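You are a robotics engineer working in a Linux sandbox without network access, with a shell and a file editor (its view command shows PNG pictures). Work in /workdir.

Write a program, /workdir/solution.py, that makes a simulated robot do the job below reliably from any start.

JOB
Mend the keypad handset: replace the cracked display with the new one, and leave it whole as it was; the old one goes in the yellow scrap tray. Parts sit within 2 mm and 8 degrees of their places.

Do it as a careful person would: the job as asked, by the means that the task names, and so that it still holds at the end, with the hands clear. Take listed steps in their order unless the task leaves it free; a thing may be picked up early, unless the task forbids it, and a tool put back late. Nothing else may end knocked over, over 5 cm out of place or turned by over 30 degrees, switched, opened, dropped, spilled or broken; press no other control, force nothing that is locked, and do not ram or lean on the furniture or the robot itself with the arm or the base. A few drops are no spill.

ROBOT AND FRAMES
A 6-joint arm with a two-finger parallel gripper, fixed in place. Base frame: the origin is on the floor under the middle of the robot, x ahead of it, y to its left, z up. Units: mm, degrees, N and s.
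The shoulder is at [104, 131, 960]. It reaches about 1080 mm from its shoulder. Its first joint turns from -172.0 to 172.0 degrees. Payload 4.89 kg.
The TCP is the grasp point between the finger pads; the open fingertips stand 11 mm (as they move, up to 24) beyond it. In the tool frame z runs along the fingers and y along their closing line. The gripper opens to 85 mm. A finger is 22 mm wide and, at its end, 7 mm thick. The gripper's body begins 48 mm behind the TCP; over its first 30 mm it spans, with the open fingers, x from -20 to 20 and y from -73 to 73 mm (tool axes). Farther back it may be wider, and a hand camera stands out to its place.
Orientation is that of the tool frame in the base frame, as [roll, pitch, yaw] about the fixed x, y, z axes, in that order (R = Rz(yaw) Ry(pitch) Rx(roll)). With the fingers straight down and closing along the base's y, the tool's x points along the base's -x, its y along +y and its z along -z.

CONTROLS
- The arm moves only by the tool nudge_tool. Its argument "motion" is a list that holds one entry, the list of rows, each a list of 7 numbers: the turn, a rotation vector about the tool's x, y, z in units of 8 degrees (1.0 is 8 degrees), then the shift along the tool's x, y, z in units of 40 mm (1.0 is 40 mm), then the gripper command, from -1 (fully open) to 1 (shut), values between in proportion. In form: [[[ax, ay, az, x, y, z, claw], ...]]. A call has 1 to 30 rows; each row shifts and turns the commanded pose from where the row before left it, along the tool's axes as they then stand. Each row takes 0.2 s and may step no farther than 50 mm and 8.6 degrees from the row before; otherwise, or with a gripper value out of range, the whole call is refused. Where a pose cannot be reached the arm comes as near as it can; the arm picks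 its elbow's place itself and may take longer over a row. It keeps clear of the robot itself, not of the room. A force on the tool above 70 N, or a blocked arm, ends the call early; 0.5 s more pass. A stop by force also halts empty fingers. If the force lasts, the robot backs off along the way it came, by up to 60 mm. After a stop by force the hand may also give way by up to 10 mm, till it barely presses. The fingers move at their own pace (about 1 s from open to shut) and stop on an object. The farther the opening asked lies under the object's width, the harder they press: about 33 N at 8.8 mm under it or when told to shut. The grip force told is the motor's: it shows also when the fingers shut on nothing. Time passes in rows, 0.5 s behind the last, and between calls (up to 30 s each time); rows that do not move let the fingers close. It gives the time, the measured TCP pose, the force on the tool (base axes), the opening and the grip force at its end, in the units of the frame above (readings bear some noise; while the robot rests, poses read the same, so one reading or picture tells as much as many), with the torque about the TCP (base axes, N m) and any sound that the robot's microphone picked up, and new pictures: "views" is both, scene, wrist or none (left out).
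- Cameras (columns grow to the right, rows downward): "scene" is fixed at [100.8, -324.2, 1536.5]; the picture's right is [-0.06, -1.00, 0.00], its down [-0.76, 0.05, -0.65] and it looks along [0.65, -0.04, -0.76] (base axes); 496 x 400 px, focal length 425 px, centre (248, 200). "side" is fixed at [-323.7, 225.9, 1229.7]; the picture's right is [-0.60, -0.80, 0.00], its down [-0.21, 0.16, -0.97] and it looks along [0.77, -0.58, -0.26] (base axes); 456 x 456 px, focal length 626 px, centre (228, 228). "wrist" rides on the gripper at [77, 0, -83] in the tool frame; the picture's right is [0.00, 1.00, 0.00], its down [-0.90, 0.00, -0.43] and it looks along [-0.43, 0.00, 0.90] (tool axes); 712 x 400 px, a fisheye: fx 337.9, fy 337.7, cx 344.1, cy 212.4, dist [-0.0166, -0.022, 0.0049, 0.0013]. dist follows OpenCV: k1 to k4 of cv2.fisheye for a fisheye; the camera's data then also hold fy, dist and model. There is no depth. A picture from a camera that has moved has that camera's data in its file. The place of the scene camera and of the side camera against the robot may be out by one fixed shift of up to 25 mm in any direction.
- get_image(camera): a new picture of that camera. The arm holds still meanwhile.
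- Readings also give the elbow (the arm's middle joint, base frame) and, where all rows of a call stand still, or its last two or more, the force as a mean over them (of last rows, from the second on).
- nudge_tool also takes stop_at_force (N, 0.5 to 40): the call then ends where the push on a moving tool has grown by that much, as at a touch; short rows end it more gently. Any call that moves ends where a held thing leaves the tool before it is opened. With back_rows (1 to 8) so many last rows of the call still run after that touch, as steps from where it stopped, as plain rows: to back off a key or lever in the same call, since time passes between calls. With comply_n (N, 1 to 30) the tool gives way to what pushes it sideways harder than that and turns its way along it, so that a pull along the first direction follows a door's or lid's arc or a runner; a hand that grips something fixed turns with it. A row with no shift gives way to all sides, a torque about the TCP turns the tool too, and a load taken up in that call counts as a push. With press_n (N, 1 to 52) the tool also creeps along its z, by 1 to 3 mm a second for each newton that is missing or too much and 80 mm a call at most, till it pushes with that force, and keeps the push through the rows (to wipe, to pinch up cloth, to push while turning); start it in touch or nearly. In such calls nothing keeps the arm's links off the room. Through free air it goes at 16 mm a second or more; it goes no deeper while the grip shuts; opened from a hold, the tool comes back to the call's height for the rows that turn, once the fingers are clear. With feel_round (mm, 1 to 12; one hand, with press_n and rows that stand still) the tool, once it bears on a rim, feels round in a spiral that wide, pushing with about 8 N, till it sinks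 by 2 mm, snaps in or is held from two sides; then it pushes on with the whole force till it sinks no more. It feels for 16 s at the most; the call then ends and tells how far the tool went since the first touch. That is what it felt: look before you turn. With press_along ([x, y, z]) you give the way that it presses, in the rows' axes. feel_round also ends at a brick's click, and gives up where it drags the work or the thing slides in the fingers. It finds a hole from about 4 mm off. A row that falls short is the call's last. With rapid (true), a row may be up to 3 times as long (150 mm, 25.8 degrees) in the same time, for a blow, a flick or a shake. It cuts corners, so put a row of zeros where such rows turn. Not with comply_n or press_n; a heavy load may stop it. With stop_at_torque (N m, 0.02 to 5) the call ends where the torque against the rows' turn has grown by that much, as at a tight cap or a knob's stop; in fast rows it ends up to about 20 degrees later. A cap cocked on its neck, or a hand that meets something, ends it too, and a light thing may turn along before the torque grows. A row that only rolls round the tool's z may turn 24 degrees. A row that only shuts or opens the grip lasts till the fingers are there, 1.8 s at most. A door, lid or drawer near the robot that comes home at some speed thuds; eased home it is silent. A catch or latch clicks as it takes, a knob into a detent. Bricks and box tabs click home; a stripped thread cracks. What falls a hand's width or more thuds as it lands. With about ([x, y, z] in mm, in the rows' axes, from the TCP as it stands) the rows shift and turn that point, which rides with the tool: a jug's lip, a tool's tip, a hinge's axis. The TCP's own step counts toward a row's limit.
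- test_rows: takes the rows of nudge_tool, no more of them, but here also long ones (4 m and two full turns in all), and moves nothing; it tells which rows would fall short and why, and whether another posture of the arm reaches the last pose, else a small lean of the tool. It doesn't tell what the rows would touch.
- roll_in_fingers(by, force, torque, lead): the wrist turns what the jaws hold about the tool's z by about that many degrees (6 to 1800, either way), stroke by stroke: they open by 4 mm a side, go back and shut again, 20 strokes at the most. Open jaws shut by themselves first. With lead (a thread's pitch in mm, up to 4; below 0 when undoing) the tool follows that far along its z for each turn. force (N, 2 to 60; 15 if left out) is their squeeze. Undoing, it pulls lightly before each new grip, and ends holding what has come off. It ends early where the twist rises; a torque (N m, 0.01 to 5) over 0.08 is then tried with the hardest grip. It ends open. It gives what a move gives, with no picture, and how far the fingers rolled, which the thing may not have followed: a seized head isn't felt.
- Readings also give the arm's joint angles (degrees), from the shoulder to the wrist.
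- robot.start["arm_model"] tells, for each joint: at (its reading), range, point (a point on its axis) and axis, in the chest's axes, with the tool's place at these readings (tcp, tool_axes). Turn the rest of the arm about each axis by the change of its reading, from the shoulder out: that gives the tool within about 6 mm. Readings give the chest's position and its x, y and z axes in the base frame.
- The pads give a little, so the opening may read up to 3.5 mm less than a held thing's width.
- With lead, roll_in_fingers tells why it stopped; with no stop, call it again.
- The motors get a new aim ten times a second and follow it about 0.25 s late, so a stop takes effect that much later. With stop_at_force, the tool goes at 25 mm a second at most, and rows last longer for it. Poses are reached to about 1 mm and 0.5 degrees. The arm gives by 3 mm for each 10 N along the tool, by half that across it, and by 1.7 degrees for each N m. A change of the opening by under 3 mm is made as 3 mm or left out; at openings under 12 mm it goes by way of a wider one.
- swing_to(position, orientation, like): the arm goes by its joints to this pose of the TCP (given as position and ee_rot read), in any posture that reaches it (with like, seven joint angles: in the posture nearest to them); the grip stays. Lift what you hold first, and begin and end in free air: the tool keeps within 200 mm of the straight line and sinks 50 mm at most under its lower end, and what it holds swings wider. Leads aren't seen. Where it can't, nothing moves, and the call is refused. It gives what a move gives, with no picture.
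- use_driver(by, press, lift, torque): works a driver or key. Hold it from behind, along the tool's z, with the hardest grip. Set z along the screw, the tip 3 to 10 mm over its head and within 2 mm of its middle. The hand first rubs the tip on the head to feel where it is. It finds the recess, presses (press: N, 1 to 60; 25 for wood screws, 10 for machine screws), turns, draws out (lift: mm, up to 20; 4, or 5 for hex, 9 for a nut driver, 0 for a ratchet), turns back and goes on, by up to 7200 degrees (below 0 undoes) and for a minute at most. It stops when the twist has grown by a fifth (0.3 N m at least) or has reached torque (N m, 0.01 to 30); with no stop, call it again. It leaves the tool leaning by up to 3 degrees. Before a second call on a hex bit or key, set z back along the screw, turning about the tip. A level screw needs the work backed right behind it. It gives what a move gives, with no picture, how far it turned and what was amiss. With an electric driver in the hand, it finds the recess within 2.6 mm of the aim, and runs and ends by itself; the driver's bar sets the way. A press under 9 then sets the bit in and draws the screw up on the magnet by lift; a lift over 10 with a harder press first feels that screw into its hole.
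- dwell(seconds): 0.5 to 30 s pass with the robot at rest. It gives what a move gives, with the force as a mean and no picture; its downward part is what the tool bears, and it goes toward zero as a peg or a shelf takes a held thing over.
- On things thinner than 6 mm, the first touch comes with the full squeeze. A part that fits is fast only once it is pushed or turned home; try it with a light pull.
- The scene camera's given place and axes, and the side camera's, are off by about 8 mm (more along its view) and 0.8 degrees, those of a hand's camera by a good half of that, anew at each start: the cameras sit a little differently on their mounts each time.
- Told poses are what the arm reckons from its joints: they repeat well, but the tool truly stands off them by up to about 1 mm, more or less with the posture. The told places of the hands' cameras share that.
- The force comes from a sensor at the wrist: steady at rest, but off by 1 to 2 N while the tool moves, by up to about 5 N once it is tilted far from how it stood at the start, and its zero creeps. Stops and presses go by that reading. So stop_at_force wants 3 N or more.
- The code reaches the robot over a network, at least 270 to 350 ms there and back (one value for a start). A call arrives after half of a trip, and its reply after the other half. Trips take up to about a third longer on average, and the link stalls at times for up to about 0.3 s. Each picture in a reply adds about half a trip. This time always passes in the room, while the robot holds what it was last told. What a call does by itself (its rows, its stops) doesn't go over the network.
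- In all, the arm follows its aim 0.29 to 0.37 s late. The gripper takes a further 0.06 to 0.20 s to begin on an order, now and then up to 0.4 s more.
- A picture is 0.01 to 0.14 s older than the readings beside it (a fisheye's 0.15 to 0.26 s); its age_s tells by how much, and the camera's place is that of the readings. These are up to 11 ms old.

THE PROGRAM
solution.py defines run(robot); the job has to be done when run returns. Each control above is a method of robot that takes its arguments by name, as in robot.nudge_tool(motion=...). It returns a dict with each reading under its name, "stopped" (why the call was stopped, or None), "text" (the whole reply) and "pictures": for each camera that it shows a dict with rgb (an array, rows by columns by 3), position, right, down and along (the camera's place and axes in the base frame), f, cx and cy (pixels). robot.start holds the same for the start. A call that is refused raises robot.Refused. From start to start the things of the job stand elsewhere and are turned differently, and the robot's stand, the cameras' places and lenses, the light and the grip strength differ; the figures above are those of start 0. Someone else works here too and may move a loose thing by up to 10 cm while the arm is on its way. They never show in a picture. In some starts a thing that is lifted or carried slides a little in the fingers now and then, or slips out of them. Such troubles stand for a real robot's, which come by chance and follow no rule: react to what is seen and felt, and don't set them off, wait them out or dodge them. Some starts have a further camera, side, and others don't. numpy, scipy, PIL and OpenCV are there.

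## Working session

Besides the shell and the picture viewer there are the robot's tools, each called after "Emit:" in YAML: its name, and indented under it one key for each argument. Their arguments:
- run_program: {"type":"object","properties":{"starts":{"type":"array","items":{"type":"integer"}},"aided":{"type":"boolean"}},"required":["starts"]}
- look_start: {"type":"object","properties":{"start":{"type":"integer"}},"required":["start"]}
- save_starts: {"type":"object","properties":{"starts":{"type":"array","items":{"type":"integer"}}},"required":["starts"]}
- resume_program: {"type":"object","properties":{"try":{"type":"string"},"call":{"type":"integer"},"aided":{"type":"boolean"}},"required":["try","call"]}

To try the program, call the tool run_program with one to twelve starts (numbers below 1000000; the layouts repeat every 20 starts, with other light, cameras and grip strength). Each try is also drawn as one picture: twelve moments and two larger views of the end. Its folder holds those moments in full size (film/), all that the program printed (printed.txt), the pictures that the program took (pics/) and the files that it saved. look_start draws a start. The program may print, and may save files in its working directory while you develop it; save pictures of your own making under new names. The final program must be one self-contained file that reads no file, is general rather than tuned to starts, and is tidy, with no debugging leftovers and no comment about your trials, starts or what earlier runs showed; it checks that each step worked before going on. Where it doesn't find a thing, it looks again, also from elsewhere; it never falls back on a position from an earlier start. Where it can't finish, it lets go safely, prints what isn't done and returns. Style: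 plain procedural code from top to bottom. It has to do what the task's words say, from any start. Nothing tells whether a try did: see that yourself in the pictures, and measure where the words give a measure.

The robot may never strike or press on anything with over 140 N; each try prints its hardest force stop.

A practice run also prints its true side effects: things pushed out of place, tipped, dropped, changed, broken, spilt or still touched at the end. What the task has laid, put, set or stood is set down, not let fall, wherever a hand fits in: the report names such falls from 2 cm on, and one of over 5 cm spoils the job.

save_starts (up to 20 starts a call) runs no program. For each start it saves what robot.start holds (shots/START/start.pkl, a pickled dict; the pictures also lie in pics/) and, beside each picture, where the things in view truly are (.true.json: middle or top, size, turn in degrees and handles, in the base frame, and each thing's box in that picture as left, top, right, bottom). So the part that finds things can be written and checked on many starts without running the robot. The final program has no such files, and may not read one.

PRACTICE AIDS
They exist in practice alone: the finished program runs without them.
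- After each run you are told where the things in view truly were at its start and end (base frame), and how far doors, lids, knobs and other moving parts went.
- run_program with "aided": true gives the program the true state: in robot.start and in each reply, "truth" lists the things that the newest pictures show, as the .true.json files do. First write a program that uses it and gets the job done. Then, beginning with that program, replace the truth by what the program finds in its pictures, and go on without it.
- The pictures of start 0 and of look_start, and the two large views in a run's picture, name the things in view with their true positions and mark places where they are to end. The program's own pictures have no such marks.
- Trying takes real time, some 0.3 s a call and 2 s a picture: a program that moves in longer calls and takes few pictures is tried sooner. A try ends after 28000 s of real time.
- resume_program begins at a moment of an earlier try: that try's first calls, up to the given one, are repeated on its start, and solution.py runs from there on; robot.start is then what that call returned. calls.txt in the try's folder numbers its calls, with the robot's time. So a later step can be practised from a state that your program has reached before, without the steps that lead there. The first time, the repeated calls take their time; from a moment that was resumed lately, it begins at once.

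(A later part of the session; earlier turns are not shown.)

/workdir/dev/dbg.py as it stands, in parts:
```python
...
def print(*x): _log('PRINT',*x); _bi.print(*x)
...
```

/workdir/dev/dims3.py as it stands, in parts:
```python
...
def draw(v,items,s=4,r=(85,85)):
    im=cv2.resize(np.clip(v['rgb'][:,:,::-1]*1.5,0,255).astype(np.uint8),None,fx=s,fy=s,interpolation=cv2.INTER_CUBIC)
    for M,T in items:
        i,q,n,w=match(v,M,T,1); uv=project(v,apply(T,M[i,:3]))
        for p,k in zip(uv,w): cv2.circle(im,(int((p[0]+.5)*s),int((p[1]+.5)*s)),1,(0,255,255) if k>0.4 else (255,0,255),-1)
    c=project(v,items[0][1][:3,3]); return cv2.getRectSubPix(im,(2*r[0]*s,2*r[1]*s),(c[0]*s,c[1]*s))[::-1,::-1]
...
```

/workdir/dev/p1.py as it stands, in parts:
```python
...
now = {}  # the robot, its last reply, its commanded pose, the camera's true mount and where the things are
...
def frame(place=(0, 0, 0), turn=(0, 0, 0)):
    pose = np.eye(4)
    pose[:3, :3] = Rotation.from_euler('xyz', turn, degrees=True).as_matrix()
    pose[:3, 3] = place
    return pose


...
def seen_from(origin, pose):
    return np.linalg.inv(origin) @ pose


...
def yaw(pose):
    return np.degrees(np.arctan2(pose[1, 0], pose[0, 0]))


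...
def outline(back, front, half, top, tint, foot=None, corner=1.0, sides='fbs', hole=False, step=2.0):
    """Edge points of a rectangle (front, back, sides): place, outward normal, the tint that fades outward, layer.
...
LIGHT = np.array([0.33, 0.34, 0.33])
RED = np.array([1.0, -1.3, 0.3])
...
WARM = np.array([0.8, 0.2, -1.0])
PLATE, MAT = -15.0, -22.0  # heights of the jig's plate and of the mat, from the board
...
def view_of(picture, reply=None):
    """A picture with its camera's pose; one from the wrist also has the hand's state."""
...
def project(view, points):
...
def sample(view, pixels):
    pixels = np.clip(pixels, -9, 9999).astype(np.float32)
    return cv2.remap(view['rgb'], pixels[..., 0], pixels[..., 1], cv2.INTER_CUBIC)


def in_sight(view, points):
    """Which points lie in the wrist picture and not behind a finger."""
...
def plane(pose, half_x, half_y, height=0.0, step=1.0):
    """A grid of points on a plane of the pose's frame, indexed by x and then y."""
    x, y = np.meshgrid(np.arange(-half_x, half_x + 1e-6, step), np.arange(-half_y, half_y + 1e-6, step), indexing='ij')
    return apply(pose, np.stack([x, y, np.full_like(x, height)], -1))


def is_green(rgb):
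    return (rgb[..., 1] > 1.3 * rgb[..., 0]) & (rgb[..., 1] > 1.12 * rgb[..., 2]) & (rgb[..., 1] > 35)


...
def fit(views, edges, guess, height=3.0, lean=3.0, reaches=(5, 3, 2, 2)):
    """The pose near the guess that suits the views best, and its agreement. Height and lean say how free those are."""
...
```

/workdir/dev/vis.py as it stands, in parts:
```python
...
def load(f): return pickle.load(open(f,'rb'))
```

```bash
cd /workdir && cat dev/dbg.py && cat dev/emb.py dev/sheet.py dev/crop.py dev/t4.py
```

```text
# ======== development hooks
import pickle as _pk, time as _tm, traceback as _tb, builtins as _bi
np.set_printoptions(suppress=True,precision=2,linewidth=220)
_LOG=[]; _SH=[]; _T={}; _N=[0]; _D=[0]; _ST={}
_NAMES={'cover':'red front cover','bezel':'white display bezel','cracked display':'cracked display','new display':'new display','window':'clear display window'}
def _log(*x): _LOG.append('  '*_D[0]+' '.join(str(v) for v in x))
def _rel(T):
    R=seen_from(now['jig'],T); return f"{R[:3,3]} {angles(R)}"
def _wrapf(name,after=None):
    f=globals()[name]
    def g(*a,**k):
        if name in ('pick','put_aside','scrap','install','find','lay_in','line_up'):
            _log('>',name,a[0],'call',_N[0],'t',now['reply']['time_s']); _ST[_N[0]]={k:v for k,v in now.items() if k not in('robot','reply')}
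        _D[0]+=1
        try: r=f(*a,**k)
        finally: _D[0]-=1
        if after: after(r,*a,**k)
        return r
    globals()[name]=g
class _Rob:
    def __init__(s,r): s.r=r; s.start=r.start; s.Refused=r.Refused
    def nudge_tool(s,**k):
        r=s.r.nudge_tool(**k); _N[0]+=1
        ex=[l[:70] for l in r['text'].split('\n') if not l.startswith(('time_s','position','ee_rot','contact_force','wrist_torque','finger_gap','grasp_force','joint','elbow','chest','mean force'))]
        if ex or 'comply_n' in k or _VERB: _log('  #%d'%_N[0],r['position'],r['ee_rot'],'F',r['contact_force'],'gap',r['finger_gap'],r['grasp_force'],ex)
        return r
    def get_image(s,**k):
        r=s.r.get_image(**k); _N[0]+=1
        if k['camera']=='wrist':
            _SH.append(dict({q:now['reply'][q] for q in ('position','ee_rot','finger_gap')},pic=r['pictures']['wrist'],truth=r.get('truth'),tag='c%d'%_N[0],now={k:v for k,v in now.items() if k not in('robot','reply')}))
        for t in r.get('truth') or []: _T[t['name']]=t
        return r
_VERB=False
def _tr(name):
    t=_T.get(_NAMES.get(name)); return f"| true {t['centre']} {t['yaw']} {t['tilt']} est {now[name][:3,3]}" if t else ''
def _off(name):
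    R=seen_from(seat_of(name),now[name]); return f"{R[:3,3]} {angles(R)}"
for _n,_a in dict(
    fit_mount=lambda r,*a:_log('mount',now['mount'][:3,3],angles(now['mount']),'jig',now['jig'][:3,3],round(yaw(now['jig']),2),'q',round(r,2)),
    inspect=lambda r,n:_log('inspect',n,'v%d'%(len(_SH)-1),_off(n),_tr(n),'jig',now['jig'][:2,3],round(yaw(now['jig']),1)),
    find=lambda r,n:_log('found',n,_rel(now[n])),
    free_spot=lambda r,n:_log('spot',_rel(r)),
    measure_held=lambda r,n,v:_log('held',r,'v%d'%(len(_SH)-1),now['held'][:3,3],angles(now['held']@HAND)),
    set_down=lambda r,*a:_log('set down high',round(r,2)),
    lay_in=lambda r,n,*a:_log('laid',r,(lambda R:f"{R[:3,3]} {angles(R)}")(seen_from(seat_of(n),tool()@now['held']))),
    pick=lambda r,*a:(None if r else _log('PICK FAILED')),line_up=lambda r,*a:(None if r else _log('LINE-UP FAILED')),
    carry=lambda r,*a:(None if r else _log('LOST')),follow=lambda r,n,v:(None if r else _log('not followed',n)),
    put_aside=None,scrap=None,install=None).items():
    if _n in globals(): _wrapf(_n,_a)
_run=run
def print(*x): _log('PRINT',*x); _bi.print(*x)
def run(robot):
    t0=_tm.time()
    try: (_exp if '_exp' in globals() else _run)(_Rob(robot))
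    except Exception: print(_tb.format_exc())
    _log('END calls',_N[0],'pics',len(_SH),'real',round(_tm.time()-t0),'cpu',round(_tm.process_time()))
    open('log.txt','w').write('\n'.join(_LOG)+'\n'); _pk.dump(_SH,open('shots.pkl','wb')); _pk.dump(_ST,open('states.pkl','wb'))
import sys,pickle,base64
s=pickle.load(open(f'/workdir/runs/{sys.argv[1]}/states.pkl','rb'))[int(sys.argv[2])]
open('/workdir/dev/state.py','w').write(f"""
def _resume(robot):
    import base64
    now.clear(); now.update(_pk.loads(base64.b64decode({base64.b64encode(pickle.dumps(s))!r}))); now.update(robot=robot,reply=robot.start); _N[0]={sys.argv[2]}
""")
import sys,pickle,cv2,numpy as np
S=pickle.load(open(sys.argv[1],'rb')); c=int(sys.argv[2]); sc=float(sys.argv[3]); ims=[]
for i in map(int,sys.argv[4:]):
    im=np.ascontiguousarray(S[i]['pic']['rgb'][::-1,::-1,::-1]); im=cv2.resize(im,None,fx=sc,fy=sc,interpolation=cv2.INTER_AREA if sc<1 else cv2.INTER_CUBIC)
    cv2.putText(im,f"{i} {S[i].get('tag','')}",(5,18),0,0.6,(0,255,255),2); ims.append(im)
while len(ims)%c: ims.append(ims[0]*0)
cv2.imwrite('/workdir/pics/m.png',np.vstack([np.hstack(ims[i:i+c]) for i in range(0,len(ims),c)]))
import sys,pickle,cv2,numpy as np
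# crop.py file cols scale x0 x1 y0 y1 idx...
S=pickle.load(open(sys.argv[1],'rb')); c=int(sys.argv[2]); sc=float(sys.argv[3]); x0,x1,y0,y1=map(int,sys.argv[4:8]); ims=[]
for i in map(int,sys.argv[8:]):
    im=np.ascontiguousarray(S[i]['pic']['rgb'][::-1,::-1,::-1][y0:y1,x0:x1]); im=cv2.resize(im,None,fx=sc,fy=sc,interpolation=cv2.INTER_AREA if sc<1 else cv2.INTER_CUBIC)
    cv2.putText(im,f"{i} {S[i].get('tag','')}",(5,18),0,0.6,(0,255,255),2); ims.append(im)
while len(ims)%c: ims.append(ims[0]*0)
cv2.imwrite('/workdir/pics/m.png',np.vstack([np.hstack(ims[i:i+c]) for i in range(0,len(ims),c)]))
import sys; sys.path.insert(0,'/workdir')
import solution as s; from solution import *; import pickle
ims=[]
for f,i in (('014_start2',10),('014_start2',17),('014_start7',10)):
    S=pickle.load(open(f'/workdir/runs/{f}/shots.pkl','rb')); now.update(S[i]['now']); view=view_of(S[i]['pic'],S[i])
    points = plane(now['jig'], 160, 260, MAT)
    raw=sample(view, project(view, points)); rgb = cv2.GaussianBlur(raw, (0, 0), 1)
    g=np.hypot(*np.gradient(np.log(np.maximum(rgb[..., 1], 0) + 10)))
    ims.append(np.hstack([raw[:,:,::-1],np.repeat((g*255/0.05)[...,None],3,2),np.repeat((is_green(rgb)&in_sight(view,points)&(g<0.04))[...,None]*255,3,2)]))
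cv2.imwrite('/workdir/pics/m.png',np.clip(np.vstack(ims),0,255).astype(np.uint8))
```

```bash
cd /workdir && cat runs/014_start7/log.txt | cut -c1-230 | head -90
```

```text
mount [-0.88  4.01 -8.44] [0.19 0.29 0.33] jig [ 584.97 -472.66  774.44] 89.93 q 0.94
  #15 [585.1, -473.6, 769.5] [-180.0, 0.1, 90.2] F [-0.6, 0.2, 1.2] gap 62.4 0.4 ['stopped in row 25: the force on the tool changed by as much as was ask']
mount [-0.9   0.63 -1.37] [0.19 0.29 0.33] jig [ 584.97 -472.66  766.61] 89.93 q 0.94
> find new display call 16 t 35.5
found new display [ 54.93 109.66 -14.93] [-0.1  -0.33  3.2 ]
> find tray call 18 t 37.9
found tray [  75.53 -154.65  -22.  ] [ 0.    0.   -0.17]
> put_aside cover call 20 t 42.7
  inspect cover v9 [-0.12  0.02 -0.07] [-0.14 -0.03 -0.  ] | true [585.0, -473.0, 769.0] -180.0 0 est [ 585.01 -472.9   766.54] jig [ 585.03 -472.77] 89.9
  spot [ -42. -105.  -22.] [0. 0. 0.]
  inspect cover v12 [-0.05 -0.08  0.57] [-0.23 -0.22  0.03] | true [585.0, -473.0, 769.0] -180.0 0 est [ 585.1  -472.83  767.17] jig [ 585.02 -472.78] 89.9
  > pick cover call 30 t 62.3
      #36 [584.9, -473.0, 789.2] [-180.0, -0.3, 89.9] F [-1.1, -0.3, 0.3] gap 48.0 36.8 []
      #37 [585.1, -473.1, 795.0] [-179.9, -0.3, 89.9] F [-0.3, 0.2, -0.6] gap 48.0 36.7 ['heard: pop']
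      #41 [689.4, -514.3, 767.6] [-179.9, 0.1, 89.9] F [-0.5, -1.0, 1.2] gap 48.0 37.2 ['stopped in row 11: the force on the tool changed by as much as was ask']
  set down high 0.96
  inspect cover v14 [ -41.3  -104.94  -22.08] [0.04 0.12 0.06] | true [690.0, -515.0, 747.0] -180.0 0 est [ 689.89 -514.28  744.52] jig [ 585.02 -472.78] 89.9
> put_aside bezel call 48 t 96.0
  inspect bezel v16 [ 0.11 -0.1   0.59] [-0.67 -0.61 -0.  ] | true [585.0, -496.0, 768.0] -180.0 0 est [ 585.2 -495.5  767.2] jig [ 585.14 -472.61] 89.9
  spot [ -7. 154. -22.] [ 0.  0. -0.]
  inspect bezel v19 [-0.15  0.06 -0.31] [-0.33 -0.05 -0.01] | true [585.0, -496.0, 768.0] -180.0 0 est [ 585.16 -495.8   766.3 ] jig [ 585.24 -472.66] 89.9
  > pick bezel call 58 t 112.2
      #64 [585.4, -495.6, 789.1] [-179.8, 0.2, 90.0] F [-0.9, -0.5, -0.4] gap 41.2 29.4 []
      #69 [432.0, -478.3, 767.3] [-179.6, -0.1, 90.0] F [-0.5, -0.9, 0.7] gap 41.2 29.3 ['stopped in row 11: the force on the tool changed by as much as was ask']
  set down high -0.11
  inspect bezel v21 [ 17.42 153.31 -21.54] [-0.49 -0.5  -0.08] | true [432.0, -478.0, 746.0] 180.0 0 est [ 431.93 -478.09  745.06] jig [ 585.24 -472.66] 89.9
> scrap cracked display call 76 t 146.3
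  inspect cracked display v23 [-0.11  0.04 -0.24] [0.22 0.39 0.09] | true [585.0, -496.0, 767.0] 180.0 0 est [ 585.06 -495.96  766.36] jig [ 585.13 -472.84] 89.9
  > pick cracked display call 81 t 153.0
      #88 [585.0, -496.3, 788.5] [179.9, 0.1, 89.6] F [-1.5, 0.0, 0.3] gap 34.0 18.0 []
  not followed tray
    > find cracked display call 99 t 186.8
    found cracked display [  75.01 -154.33  -19.58] [ 0.    0.35 -0.44]
  inspect cracked display v30 [  97.95 -154.08  -18.06] [ 0.19 -0.03 -0.36] | true [739.0, -398.0, 749.0] 180.0 0 est [ 738.76 -397.6   748.55] jig [ 584.56 -472.32] 89.9
  not followed tray
  > find tray call 106 t 199.7
  found tray [  75.36 -154.61  -22.  ] [ 0.    0.   -0.09]
> install new display call 108 t 203.9
  inspect new display v34 [ 77.51 109.65 -15.8 ] [0.23 0.35 3.02] | true [475.0, -418.0, 752.0] -177.0 0 est [ 475.05 -417.9   750.81] jig [ 584.67 -472.49] 90.0
  > pick new display call 112 t 213.6
      #120 [474.7, -417.6, 772.9] [-179.9, 0.0, 92.9] F [-0.8, 0.2, 0.6] gap 34.0 17.8 []
  > line_up new display call 122 t 231.9
    held True v35 [ 0.04 -0.01 21.08] [ 2.06 -0.08  0.41]
    held True v36 [ 0.39 -0.25 21.04] [2.57 0.02 0.42]
  > lay_in new display call 128 t 240.6
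      #129 [584.2, -495.8, 789.5] [177.4, 0.2, 90.6] F [0.1, 0.1, 0.3] gap 34.0 17.7 ['stopped in row 6: the force on the tool changed by as much as was aske']
  laid None [-0.33 -0.16  1.87] [-0.03  0.16  0.3 ]
  inspect new display v38 [-0.14 -0.   -0.21] [-0.12  0.21  0.25] | true [585.0, -496.0, 767.0] -180.0 0 est [ 585.19 -495.9   766.4 ] jig [ 585.21 -472.75] 89.9
> install bezel call 136 t 253.0
  inspect bezel v40 [ 17.38 153.42 -21.82] [-0.05 -0.14 -0.16] | true [432.0, -478.0, 746.0] 180.0 0 est [ 431.78 -478.24  744.79] jig [ 585.21 -472.75] 89.9
  > pick bezel call 140 t 259.5
      #146 [431.6, -478.2, 767.5] [-179.9, -0.2, 89.7] F [-0.2, -0.4, 0.0] gap 41.2 30.2 []
  > line_up bezel call 148 t 276.6
    held True v41 [-0.3   0.68 22.66] [ 0.16  0.09 -0.18]
    held True v42 [-0.03  0.35 22.56] [-0.24 -0.08 -0.06]
  > lay_in bezel call 162 t 295.3
      #163 [585.5, -495.2, 791.6] [-179.8, -0.1, 89.6] F [-0.2, -0.2, 0.4] gap 41.2 29.1 ['stopped in row 6: the force on the tool changed by as much as was aske']
  laid None [ 0.11 -0.54  2.43] [-0.04 -0.02 -0.27]
  inspect bezel v44 [ 0.56 -0.77  1.54] [ 2.22  2.02 -0.24] | true [586.0, -495.0, 770.0] 180.0 3 est [ 585.8  -495.36  768.15] jig [ 585.05 -472.92] 89.9
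  > pick bezel call 170 t 307.6
      #176 [585.8, -495.4, 790.8] [179.9, -0.1, 89.9] F [-0.5, -0.8, -0.1] gap 41.6 29.5 []
  > line_up bezel call 178 t 322.4
    held True v45 [ 0.44  0.35 22.16] [ 2.27 -1.64 -0.35]
    held True v46 [ 0.26  0.05 22.58] [ 2.59 -1.62 -0.25]
  > lay_in bezel call 192 t 338.7
      #193 [584.5, -496.4, 789.1] [177.6, -1.4, 89.8] F [-0.5, -0.7, 0.3] gap 41.6 29.4 ['stopped in row 7: the force on the tool changed by as much as was aske']
  laid None [-0.18 -0.45 -0.05] [0.19 0.23 0.02]
  inspect bezel v48 [ 0.17 -0.59 -0.07] [0.03 0.06 0.  ] | true [585.0, -496.0, 768.0] 180.0 0 est [ 585.65 -495.66  766.54] jig [ 585.09 -472.83] 89.9
> install cover call 200 t 351.1
  inspect cover v50 [ -41.35 -104.58  -21.8 ] [-0.15 -0.    0.04] | true [690.0, -515.0, 747.0] -180.0 0 est [ 689.61 -514.33  744.8 ] jig [ 585.09 -472.83] 89.9
  > pick cover call 204 t 358.1
      #210 [690.1, -514.6, 767.0] [-179.9, 0.1, 90.1] F [0.1, -0.4, -0.4] gap 48.0 37.4 []
  > line_up cover call 212 t 375.1
    held True v51 [ 0.47  0.22 22.59] [-0.26  0.05  0.11]
    held True v52 [ 0.09  0.18 22.32] [-0.03 -0.01  0.12]
  > lay_in cover call 226 t 393.2
      #227 [585.3, -473.5, 790.4] [179.8, -0.2, 90.1] F [-0.3, -0.6, 1.1] gap 48.0 37.7 ['stopped in row 7: the force on the tool changed by as much as was aske']
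      #228 [585.0, -473.3, 788.8] [179.8, 0.0, 90.1] F [-4.9, 6.3, 25.3] gap 48.0 37.4 ['heard: snap']
  laid None [-0.28 -0.18 -0.12] [-0.23  0.01  0.03]
  inspect cover v54 [-0.07 -0.    0.07] [-0.17  0.02  0.1 ] | true [585.0, -473.0, 769.0] -180.0 0 est [ 585.19 -473.16  766.68] jig [ 585.19 -473.09] 90.0
END calls 236 pics 55 real 501 cpu 31
```

```bash
cd /workdir && cat dev/x3.py; cat dev/t5.py; nproc; ls runs/014_start7; python3 dev/sheet.py runs/014_start7/shots.pkl 2 1 10 12 20 30
```

```text
def _exp(robot):
    _resume(robot)
    P=over(seat_of('bezel'),40); move(P)
    def rep(tag,seq,**k):
        E=[]
        for d,st in seq:
            move(frame(d)@P,st,**k); E.append(np.r_[(tool()-frame(d)@P)[:3,3],angles(seen_from(P,tool()))])
        E=np.array(E); _log(tag,'\n',E.T.round(1))
    rep('A z1.2',[([0,0,1.2*(i%2==0)],40) for i in range(16)])
    rep('B z3 slow',[([0,0,3*(i%2==0)],1.01) for i in range(16)])
    rep('D x steps',[([0.3*i,0,0],40) for i in range(12)])
    rep('E z down steps',[([0,0,-1.0*i],40) for i in range(12)])
    rep('F z 6',[([0,0,6*(i%2==0)],40) for i in range(12)])
    rep('G same',[([0,0,0],40) for i in range(6)])
import sys; sys.path.insert(0,'/workdir/dev')
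from dims3 import *
W=np.vstack([outline(-20.95,20.95,16.0,6.55,LIGHT),outline(-24.15,24.15,19.2,6.55,-LIGHT,foot=5.9,corner=2)])
RIM=outline(-25.6,25.6,20.7,5.5,PALE,foot=1.5,corner=1.5)
S=pickle.load(open('/workdir/runs/016_start7/shots.pkl','rb')); G=frame([0,0,23.0],[180,0,0])
for tag,h,l,reach in (('tight',0.05,0.1,(3,2,2)),('loose',1,2,(3,2,2)),('mid',0.1,2,(3,2,2))):
    out=[]
    for i in range(2,26):
        now.update(S[i]['now']); v=view_of(S[i]['pic'],S[i]); T,q=fit([v],W,v['tool']@G,h,l,reach); R=seen_from(v['tool']@G,T)
        j=fit([v],JIG,now['jig'],0.01,0.01)
        out.append([*R[:3,3],*angles(R),q,agreement(v,RIM,T),*(j[0][:2,3]-[585,-473]),yaw(j[0])-90,j[1]])
    print(tag); print(np.array(out).T.round(1 ) if 0 else '\n'.join(' '.join(f'{x:5.2f}' for x in r) for r in np.array(out).T[:(12 if tag=='tight' else 7)]))
S=pickle.load(open('/workdir/runs/014_start2/shots.pkl','rb'))
for i in (20,21):
    now.update(S[i]['now']); v=view_of(S[i]['pic'],S[i]); T,q=fit([v],W,now['jig']@frame([-1.3,175.4,-26.4]),1,1); print('alone',q,agreement(v,RIM,T))
for i in (15,16,17):
    now.update(S[i]['now']); v=view_of(S[i]['pic'],S[i]); T,q=fit([v],W,now['jig']@frame([-23,0,0]),1,1); print('seat',q,agreement(v,RIM,T))
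2
calls.txt
film
film.png
log.txt
pics
printed.txt
shots.pkl
solution.py
states.pkl
```

View /workdir/pics/m.png

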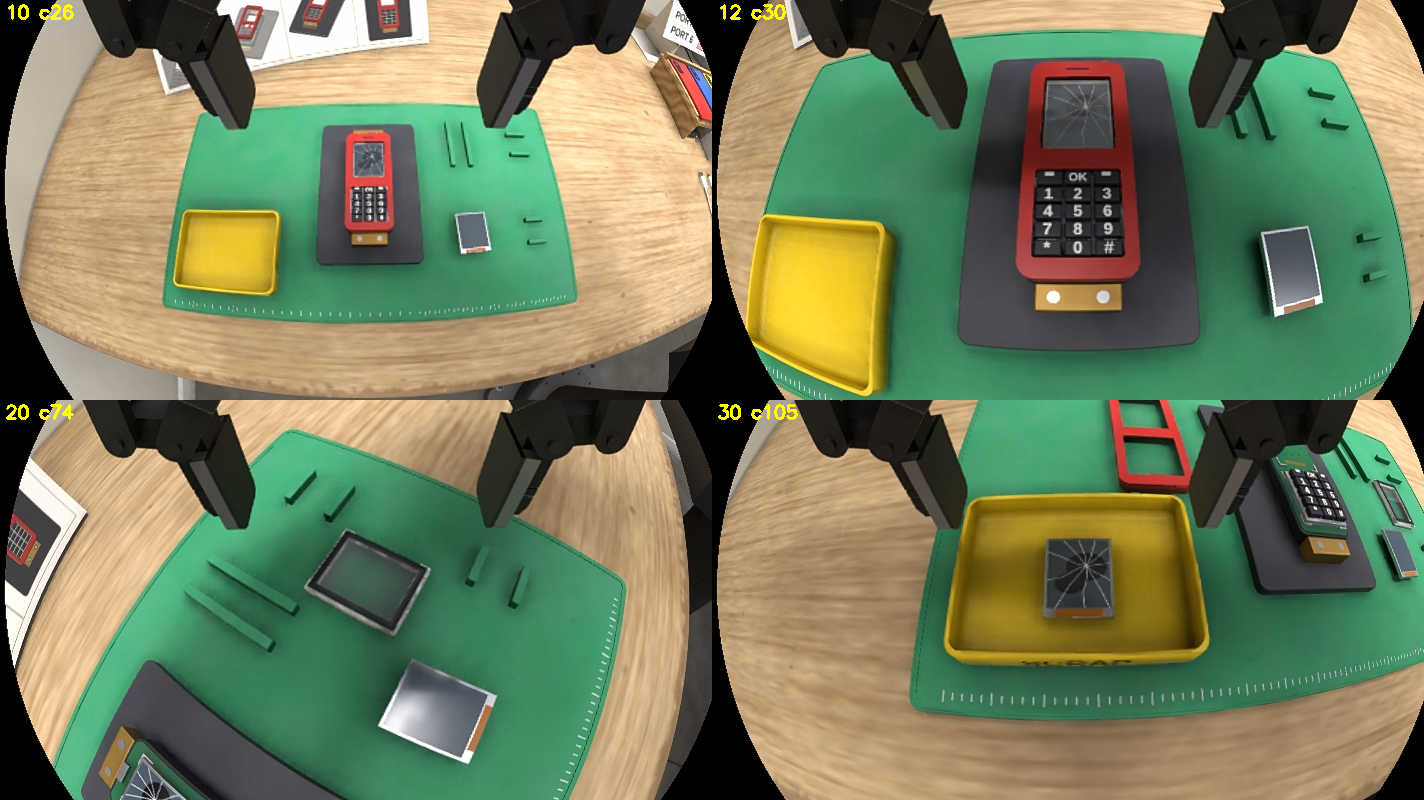

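```bash
cd /workdir && cat runs/014_start2/log.txt | cut -c1-210 | head -80; cat dev/dims3.py | head -40
```

```text
mount [ -4.32   8.61 -14.26] [ 0.11  0.05 -0.31] jig [ 684.76 -573.11  776.14] 90.03 q 0.87
  #15 [685.3, -573.3, 769.1] [-179.9, 0.0, 90.0] F [0.4, 0.3, 1.7] gap 62.5 0.0 ['stopped in row 26: the force on the tool changed by as much as was ask']
mount [-4.25  4.32 -5.25] [ 0.11  0.04 -0.31] jig [ 684.75 -573.1   766.18] 90.02 q 0.87
> find new display call 16 t 35.5
found new display [ 55.92 109.07 -13.  ] [-0.12 -0.99  3.  ]
> find tray call 18 t 37.8
found tray [  75.61 -154.43  -22.  ] [-0.   0.  -0.1]
> put_aside cover call 20 t 42.6
  inspect cover v9 [ 0.1  -0.09  0.45] [-0.11 -0.25  0.01] | true [685.0, -573.0, 769.0] 180.0 0 est [ 685.09 -572.77  766.63] jig [ 685.   -572.88] 90.0
  spot [-33. 100. -22.] [0. 0. 0.]
  inspect cover v12 [-0.01 -0.07  0.17] [-0.23 -0.01  0.01] | true [685.0, -573.0, 769.0] 180.0 0 est [ 684.79 -572.96  766.34] jig [ 684.73 -572.96] 90.0
  > pick cover call 30 t 62.3
      #38 [685.0, -573.3, 788.6] [179.7, -0.1, 89.9] F [0.0, -0.4, 1.0] gap 48.1 31.3 []
      #39 [684.6, -573.0, 794.1] [179.7, -0.1, 89.8] F [0.1, -0.6, -0.4] gap 48.1 30.9 ['heard: pop']
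      #43 [584.0, -606.2, 773.1] [-179.7, 0.1, 89.9] F [-0.1, -0.4, 1.4] gap 48.1 31.4 ['stopped in row 5: the force on the tool changed by as much as was aske']
  set down high 6.67
  inspect cover v14 [-32.89 101.21 -16.99] [6.14 2.66 0.29] | true [584.0, -606.0, 752.0] -180.0 6 est [ 583.52 -605.89  749.18] jig [ 684.73 -572.96] 90.0
> put_aside bezel call 50 t 96.4
  inspect bezel v16 [-0.26 -0.06  0.13] [-0.36 -0.95  0.05] | true [685.0, -596.0, 768.0] 180.0 0 est [ 684.67 -596.1   766.31] jig [ 684.61 -572.84] 90.0
  spot [ -1. 175. -22.] [0. 0. 0.]
  inspect bezel v19 [-0.22 -0.05 -0.1 ] [-0.38 -0.17  0.07] | true [685.0, -596.0, 768.0] 180.0 0 est [ 684.91 -596.07  766.08] jig [ 684.86 -572.84] 90.0
  > pick bezel call 60 t 112.5
      #66 [684.9, -596.1, 789.0] [179.7, -0.1, 90.1] F [-0.1, 0.0, 0.8] gap 41.2 31.0 []
      #71 [509.6, -574.2, 765.9] [-179.7, 0.1, 90.1] F [0.1, -0.5, 1.7] gap 38.3 18.9 ['stopped in row 13: the force on the tool changed by as much as was ask']
  set down high -1.19
  inspect bezel v21 [ 21.61 175.46 -26.48] [-0.48 -0.64  0.07] | true [686.0, -596.0, 769.0] -179.0 3 est [ 509.4  -574.21  739.7 ] jig [ 684.86 -572.84] 90.0
> scrap cracked display call 78 t 147.5
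    > find cracked display call 82 t 154.1
        #85 [788.4, -490.9, 1000.4] [179.7, 0.0, 90.2] F [-1.0, -0.3, 0.4] gap 85.1 0.1 ['out of reach, approached as far as the arm can: row 4 (row 4: joint 3 ']
PRINT Not done: the cracked display was not found
END calls 88 pics 27 real 209 cpu 33
import sys; sys.path.insert(0,'/workdir/dev')
from p1 import *; import pickle
np.set_printoptions(suppress=True,precision=2,linewidth=220)
def free_model(build,G0):
    M0=build(G0); J={}
    for k in G0:
        g=dict(G0); g[k]+=1e-4; m=build(g)
        if m.shape!=M0.shape: g[k]-=2e-4; m=build(g); J[k]=(M0-m)[:,:3]/1e-4
        else: J[k]=(m-M0)[:,:3]/1e-4
    return M0,J
def draw(v,items,s=4,r=(85,85)):
    im=cv2.resize(np.clip(v['rgb'][:,:,::-1]*1.5,0,255).astype(np.uint8),None,fx=s,fy=s,interpolation=cv2.INTER_CUBIC)
    for M,T in items:
        i,q,n,w=match(v,M,T,1); uv=project(v,apply(T,M[i,:3]))
        for p,k in zip(uv,w): cv2.circle(im,(int((p[0]+.5)*s),int((p[1]+.5)*s)),1,(0,255,255) if k>0.4 else (255,0,255),-1)
    c=project(v,items[0][1][:3,3]); return cv2.getRectSubPix(im,(2*r[0]*s,2*r[1]*s),(c[0]*s,c[1]*s))[::-1,::-1]
PALE=np.array([0.8,-0.1,0.3])
GB=dict(x=25.3,y=20.5,z=5.5,f=0,ox=24.3,oy=19.2,oz=6.8,of=5.5,ix=20.8,iy=16.0,iz=6.8)
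def glazed(g): return np.vstack([outline(-g['x'],g['x'],g['y'],g['z'],PALE,g['f'],1.5),outline(-g['ox'],g['ox'],g['oy'],g['oz'],-LIGHT,g['of'],corner=2),outline(-g['ix'],g['ix'],g['iy'],g['iz'],LIGHT)])
GW=dict(ox=24.3,oy=19.2,oz=1.6,of=0,ix=20.8,iy=16.0,iz=1.6)
def window(g): return np.vstack([outline(-g['ox'],g['ox'],g['oy'],g['oz'],-LIGHT,g['of'],corner=2),outline(-g['ix'],g['ix'],g['iy'],g['iz'],LIGHT)])
GR=dict(x=25.3,y=20.5,z=5.2,f=0,i0=-20,i1=20,iy=15.5,iz=5,it=4)
def bare(g): return np.vstack([outline(-g['x'],g['x'],g['y'],g['z'],PALE,g['f'],1.5),outline(g['i0'],g['i1'],g['iy'],g['iz'],PALE,g['it'],hole=True)])
GD=dict(x=21.95,y=17.05,z=3.5,g0=-20.43,g1=17.44,gy=15.44,gz=3.5,s0=18.37,s1=21.77,sy=10.95,sz=3.6)
def display(g): return np.vstack([outline(-g['x'],g['x'],g['y'],g['z'],-GREEN,corner=1.5),outline(g['g0'],g['g1'],g['gy'],g['gz'],-LIGHT),outline(g['s0'],g['s1'],g['sy'],g['sz'],WARM,step=1)])
if __name__=='__main__':
  ims=[]
  for build,G,groups in ((glazed,GB,[('014_start7',(15,16,18,19),(-23,0,0)),('014_start2',(15,16,18,19),(-23,0,0))]),(glazed,GB,[('014_start7',(20,21,39,40),(-5.6,153.3,-22.1))]),(window,GW,[('014_start2',(20,21),(-1.4,175.4,-22.1))]),(bare,GR,[('014_start2',(22,23),(-23,-1,0.8))]),(display,GD,[('014_start7',(22,23),(-23,0,0)),('014_start7',(37,38),(-23,0,0))])):
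    M0,J=free_model(build,G); free=list(G); data=[]
    for run,idx,p in groups:
        S=pickle.load(open(f'/workdir/runs/{run}/shots.pkl','rb')); now.update(S[idx[1]]['now']); V=[view_of(S[i]['pic'],S[i]) for i in idx]
        jig=fit(V,JIG,now['jig'],0.01,0.01)[0] if abs(p[1])<50 else now['jig']
        T,q=fit(V,M0,jig@frame(p),0.01,3 if build is bare else 0.01); data.append((V,T,now['mount'],jig))
    n=6*len(data); x=np.zeros(n+len(free))
    def un(x):
        M=M0.copy()
        for k,d in zip(free,x[n:]): M[:,:3]+=J[k]*d
        return M,[d[1]@frame(x[6*i:6*i+3],x[6*i+3:6*i+6]) for i,d in enumerate(data)]
    def each(f,M,Ts):
        out=[]
```

```bash
cd /workdir && cat dev/x2.py; cat > dev/t6.py <<'E'
import sys; sys.path.insert(0,'/workdir/dev')
from dims3 import *
S=pickle.load(open('/workdir/runs/014_start7/shots.pkl','rb'))
ims=[]
for tag,M in (('top',outline(-45, 45, 60, 18, WARM + LIGHT, corner=10, step=3)),('foot',outline(-45, 45, 60, 18, WARM + LIGHT, foot=0, corner=10, step=3)),('footW',outline(-45, 45, 60, 18, WARM+0.5*RED, foot=1, corner=10, step=3)),('footR',outline(-45, 45, 60, 18, np.array([1,0,-1.]), foot=1, corner=10, step=3))):
    out=[]
    for i in (7,10,12,24,25,26,29,30,31,32):
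        now.update(S[i]['now']); v=view_of(S[i]['pic'],S[i]); G=frame([740,-397,744.3],[0,0,90])
        T,q=fit([v],M,G,0.01,0.01); out.append([i,*seen_from(G,T)[:2,3],yaw(seen_from(G,T)),q])
        if tag=='footR' and i in (10,25,29,30): ims.append(draw(v,[(M,T)],2,(170,120)))
    print(tag); print(np.array(out).T)
cv2.imwrite('/workdir/pics/m.png',np.vstack([np.hstack(ims[:2]),np.hstack(ims[2:])]))
E
python3 dev/t6.py
```

```text
def _high(name='bezel'):
    R=seen_from(seat_of(name),tool()@now['held']); return f"{R[:3,3]} {angles(R)} F {now['reply']['contact_force']}"
def _exp(robot):
    _resume(robot)
    now['jig']=raised(now['jig'],-1.1); now['mount']=now['mount']@frame([0,-0.47,0.99])
    inspect('bezel'); pick('bezel',seat_of('bezel'))
    rng=np.random.default_rng(1)
    for trial in range(12):
        line_up('bezel')
        a=rng.uniform(0,6.28); off=frame([0.7*np.cos(a),0.7*np.sin(a),0],[0,0,rng.uniform(-.5,.5)]) if trial>=3 else np.eye(4)
        goal=seat_of('bezel')@off
        settle(hold_at(raised(goal,3.5)),0.2); _log('TRIAL',trial,off[:2,3],'settled',_high())
        move(hold_at(raised(goal,-4)),1,stop_at_force=3); _log('   touch',_high())
        c=now['aim']; pts=[(0,0)]+[(r*np.cos(t),r*np.sin(t)) for r,t in zip(np.linspace(0.7,1.0,12),np.arange(12)*np.pi/3)]+[(0,0)]
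        rows=[[0,0,0,0,0,1.6/40,now['claw']]]+[[0,0,0,(q[0]-p[0])/40,(q[1]-p[1])/40,0,now['claw']] for p,q in zip(pts,pts[1:])]
        now['aim']=c@frame([0,0,1.6]); send(rows); _log('   circled',_high())
        move(raised(now['aim'],-4),1,stop_at_force=3); _log('   touch2',_high())
        move(raised(now['aim'],5),2)
    move(hold_at(raised(seat_of('bezel'),-4)),1,stop_at_force=3); release('bezel'); inspect('bezel')
top
[[ 7.   10.   12.   24.   25.   26.   29.   30.   31.   32.  ]
 [ 0.02  0.25 -0.5  -0.45  0.27 -0.84 -0.78  0.17  0.17 -0.29]
 [ 0.08  0.63 -0.28 -0.49 -0.34 -0.73 -0.57 -0.35 -0.41  0.51]
 [-0.24 -0.23  0.03 -0.08  0.92 -0.02 -0.09 -0.16 -0.15 -0.14]
 [ 0.92  1.    1.    1.    0.77  1.    0.98  0.84  0.84  0.97]]
foot
[[ 7.   10.   12.   24.   25.   26.   29.   30.   31.   32.  ]
 [-1.42 -1.18 -0.51 -0.45 -1.49 -0.83 -0.77 -1.32 -1.31 -1.71]
 [-0.11  0.4  -2.4  -2.49 -0.38 -0.23 -0.06 -0.34 -0.43  0.41]
 [-0.3  -0.22  0.14 -0.04 -0.04 -0.03 -0.09  0.02  0.07 -0.37]
 [ 0.74  0.68  0.87  0.95  0.73  0.99  0.98  0.67  0.65  0.71]]
footW
[[ 7.   10.   12.   24.   25.   26.   29.   30.   31.   32.  ]
 [-0.81 -0.58 -0.58 -0.54 -1.36 -0.78 -0.72 -1.26 -1.26 -1.17]
 [-1.21 -1.08 -1.93 -2.09 -0.38 -0.22 -0.05 -0.32 -0.4  -0.92]
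 [-0.05 -0.05  0.03 -0.06 -0.09 -0.03 -0.08 -0.01  0.04  0.03]
 [ 1.    0.94  0.91  1.    0.8   1.    1.    0.68  0.68  0.99]]
footR
[[ 7.   10.   12.   24.   25.   26.   29.   30.   31.   32.  ]
 [-0.85 -0.62 -0.56 -0.52 -1.39 -0.79 -0.73 -1.3  -1.27 -1.18]
 [-1.36 -1.27 -1.95 -2.11 -0.4  -0.18 -0.01 -0.33 -0.42 -1.05]
 [-0.05 -0.07  0.05 -0.06 -0.1  -0.04 -0.09 -0.02  0.02  0.04]
 [ 0.98  0.79  0.91  0.99  0.73  0.98  1.    0.67  0.66  0.85]]
```

View /workdir/pics/m.png

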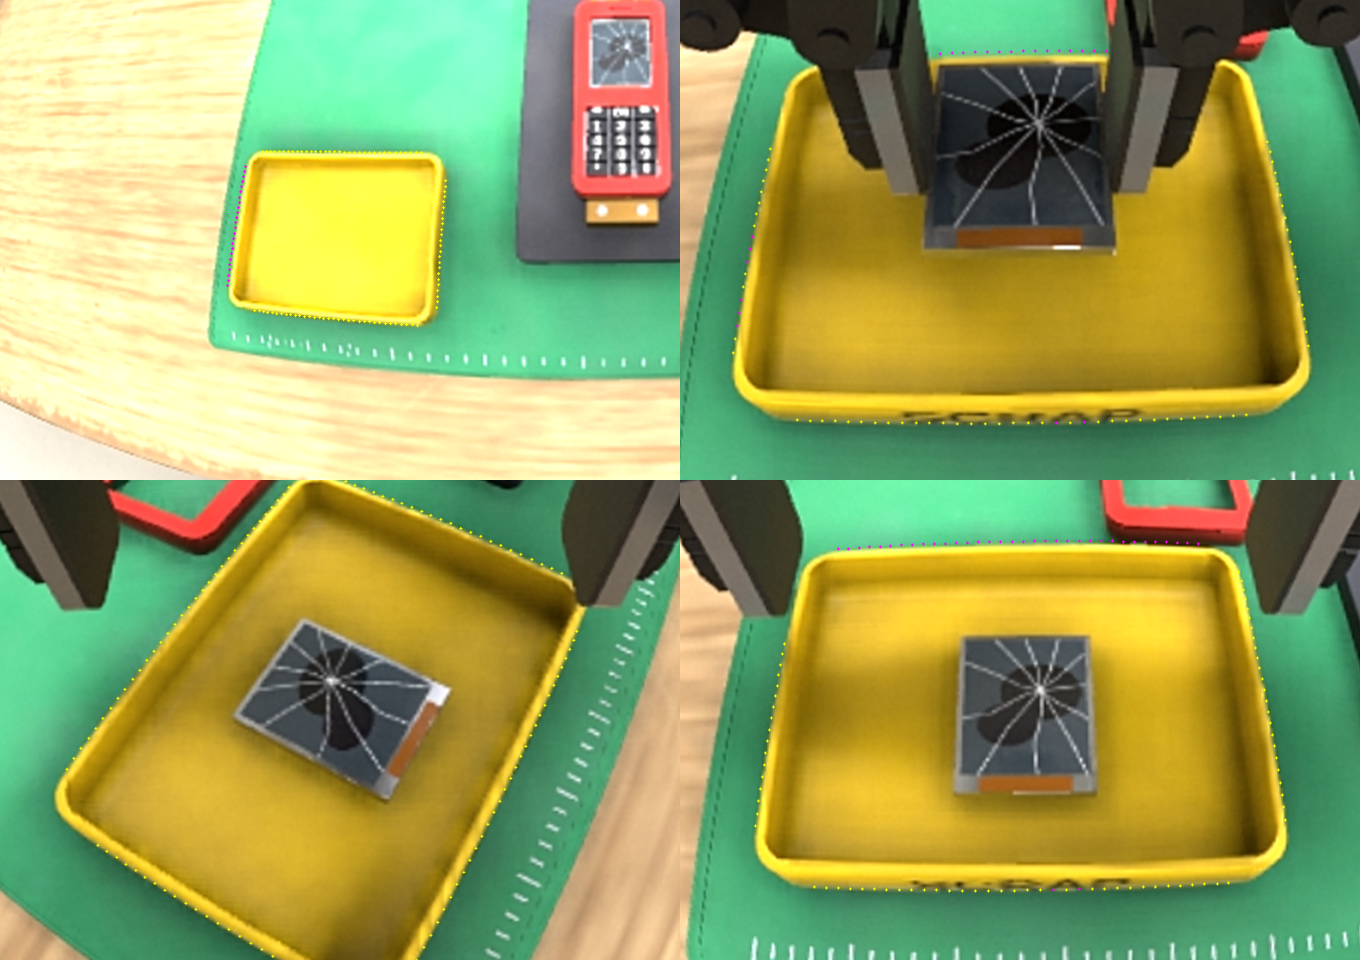

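```bash
cd /workdir && cat > dev/t6.py <<'E'
import sys; sys.path.insert(0,'/workdir/dev')
from dims3 import *
S=pickle.load(open('/workdir/runs/014_start7/shots.pkl','rb'))
for foot in (3,5,7,9):
  for tint in (WARM+0.5*RED,):
    M=outline(-45, 45, 60, 18, tint, foot=foot, corner=10, step=3)
    out=[]
    for i in (7,10,12,24,25,26,29,30,31,32):
        now.update(S[i]['now']); v=view_of(S[i]['pic'],S[i]); G=frame([740,-397,744.3],[0,0,90])
        T,q=fit([v],M,G,0.01,0.01); out.append([*seen_from(G,T)[:2,3],q])
    print(foot,tint); print(np.array(out).T)
E
python3 dev/t6.py
cat > dev/t7.py <<'E'
import sys; sys.path.insert(0,'/workdir/dev')
from dims3 import *
ims=[]
for f,i in (('014_start2',10),('014_start2',17),('014_start7',10),('014_start7',17)):
    S=pickle.load(open(f'/workdir/runs/{f}/shots.pkl','rb')); now.update(S[i]['now']); view=view_of(S[i]['pic'],S[i])
    points = plane(now['jig'], 160, 260, MAT)
    raw=sample(view, project(view, points)); rgb = cv2.GaussianBlur(raw, (0, 0), 0.8)
    green=(is_green(rgb)&in_sight(view,points)).astype(np.uint8)
    L=np.log(np.maximum(rgb[...,1],0)+10)
    op=cv2.morphologyEx(L,cv2.MORPH_OPEN,np.ones((5,5)))
    bh=cv2.morphologyEx(L,cv2.MORPH_BLACKHAT,np.ones((9,9)))
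    ims.append(np.hstack([raw[:,:,::-1],np.repeat((bh*255/0.2)[...,None],3,2),np.repeat(green[...,None]*255,3,2)]))
cv2.imwrite('/workdir/pics/m.png',np.clip(np.vstack(ims),0,255).astype(np.uint8))
E
python3 dev/t7.py
```

```text
3 [ 1.3  -0.45 -0.85]
[[-0.68 -0.45 -0.57 -0.54 -0.9  -0.78 -0.72 -0.8  -0.8  -1.04]
 [-0.64 -0.47 -0.68 -0.85 -0.38 -0.28 -0.11 -0.31 -0.39 -0.3 ]
 [ 1.    1.    1.    1.    0.8   1.    1.    0.87  0.84  1.  ]]
5 [ 1.3  -0.45 -0.85]
[[-0.56 -0.32 -0.58 -0.54 -0.45 -0.78 -0.72 -0.38 -0.37 -0.92]
 [-0.23  0.02  0.52  0.4  -0.38 -0.34 -0.17 -0.31 -0.39  0.17]
 [ 1.    1.    1.    1.    0.97  1.    1.    0.99  0.99  1.  ]]
7 [ 1.3  -0.45 -0.85]
[[-0.44 -0.2  -0.57 -0.54 -0.03 -0.78 -0.72 -0.07 -0.05 -0.8 ]
 [ 0.1   0.39  1.76  1.64 -0.38 -0.4  -0.24 -0.32 -0.39  0.51]
 [ 1.    1.    0.99  0.98  0.99  1.    1.    0.99  0.99  1.  ]]
9 [ 1.3  -0.45 -0.85]
[[-0.31 -0.07 -0.58 -0.53  0.35 -0.78 -0.72  0.22  0.24 -0.68]
 [ 0.43  0.7   3.01  2.89 -0.05 -0.47 -0.3  -0.32 -0.4   0.8 ]
 [ 1.    1.    0.89  0.96  0.95  1.    1.    0.99  0.99  1.  ]]
```

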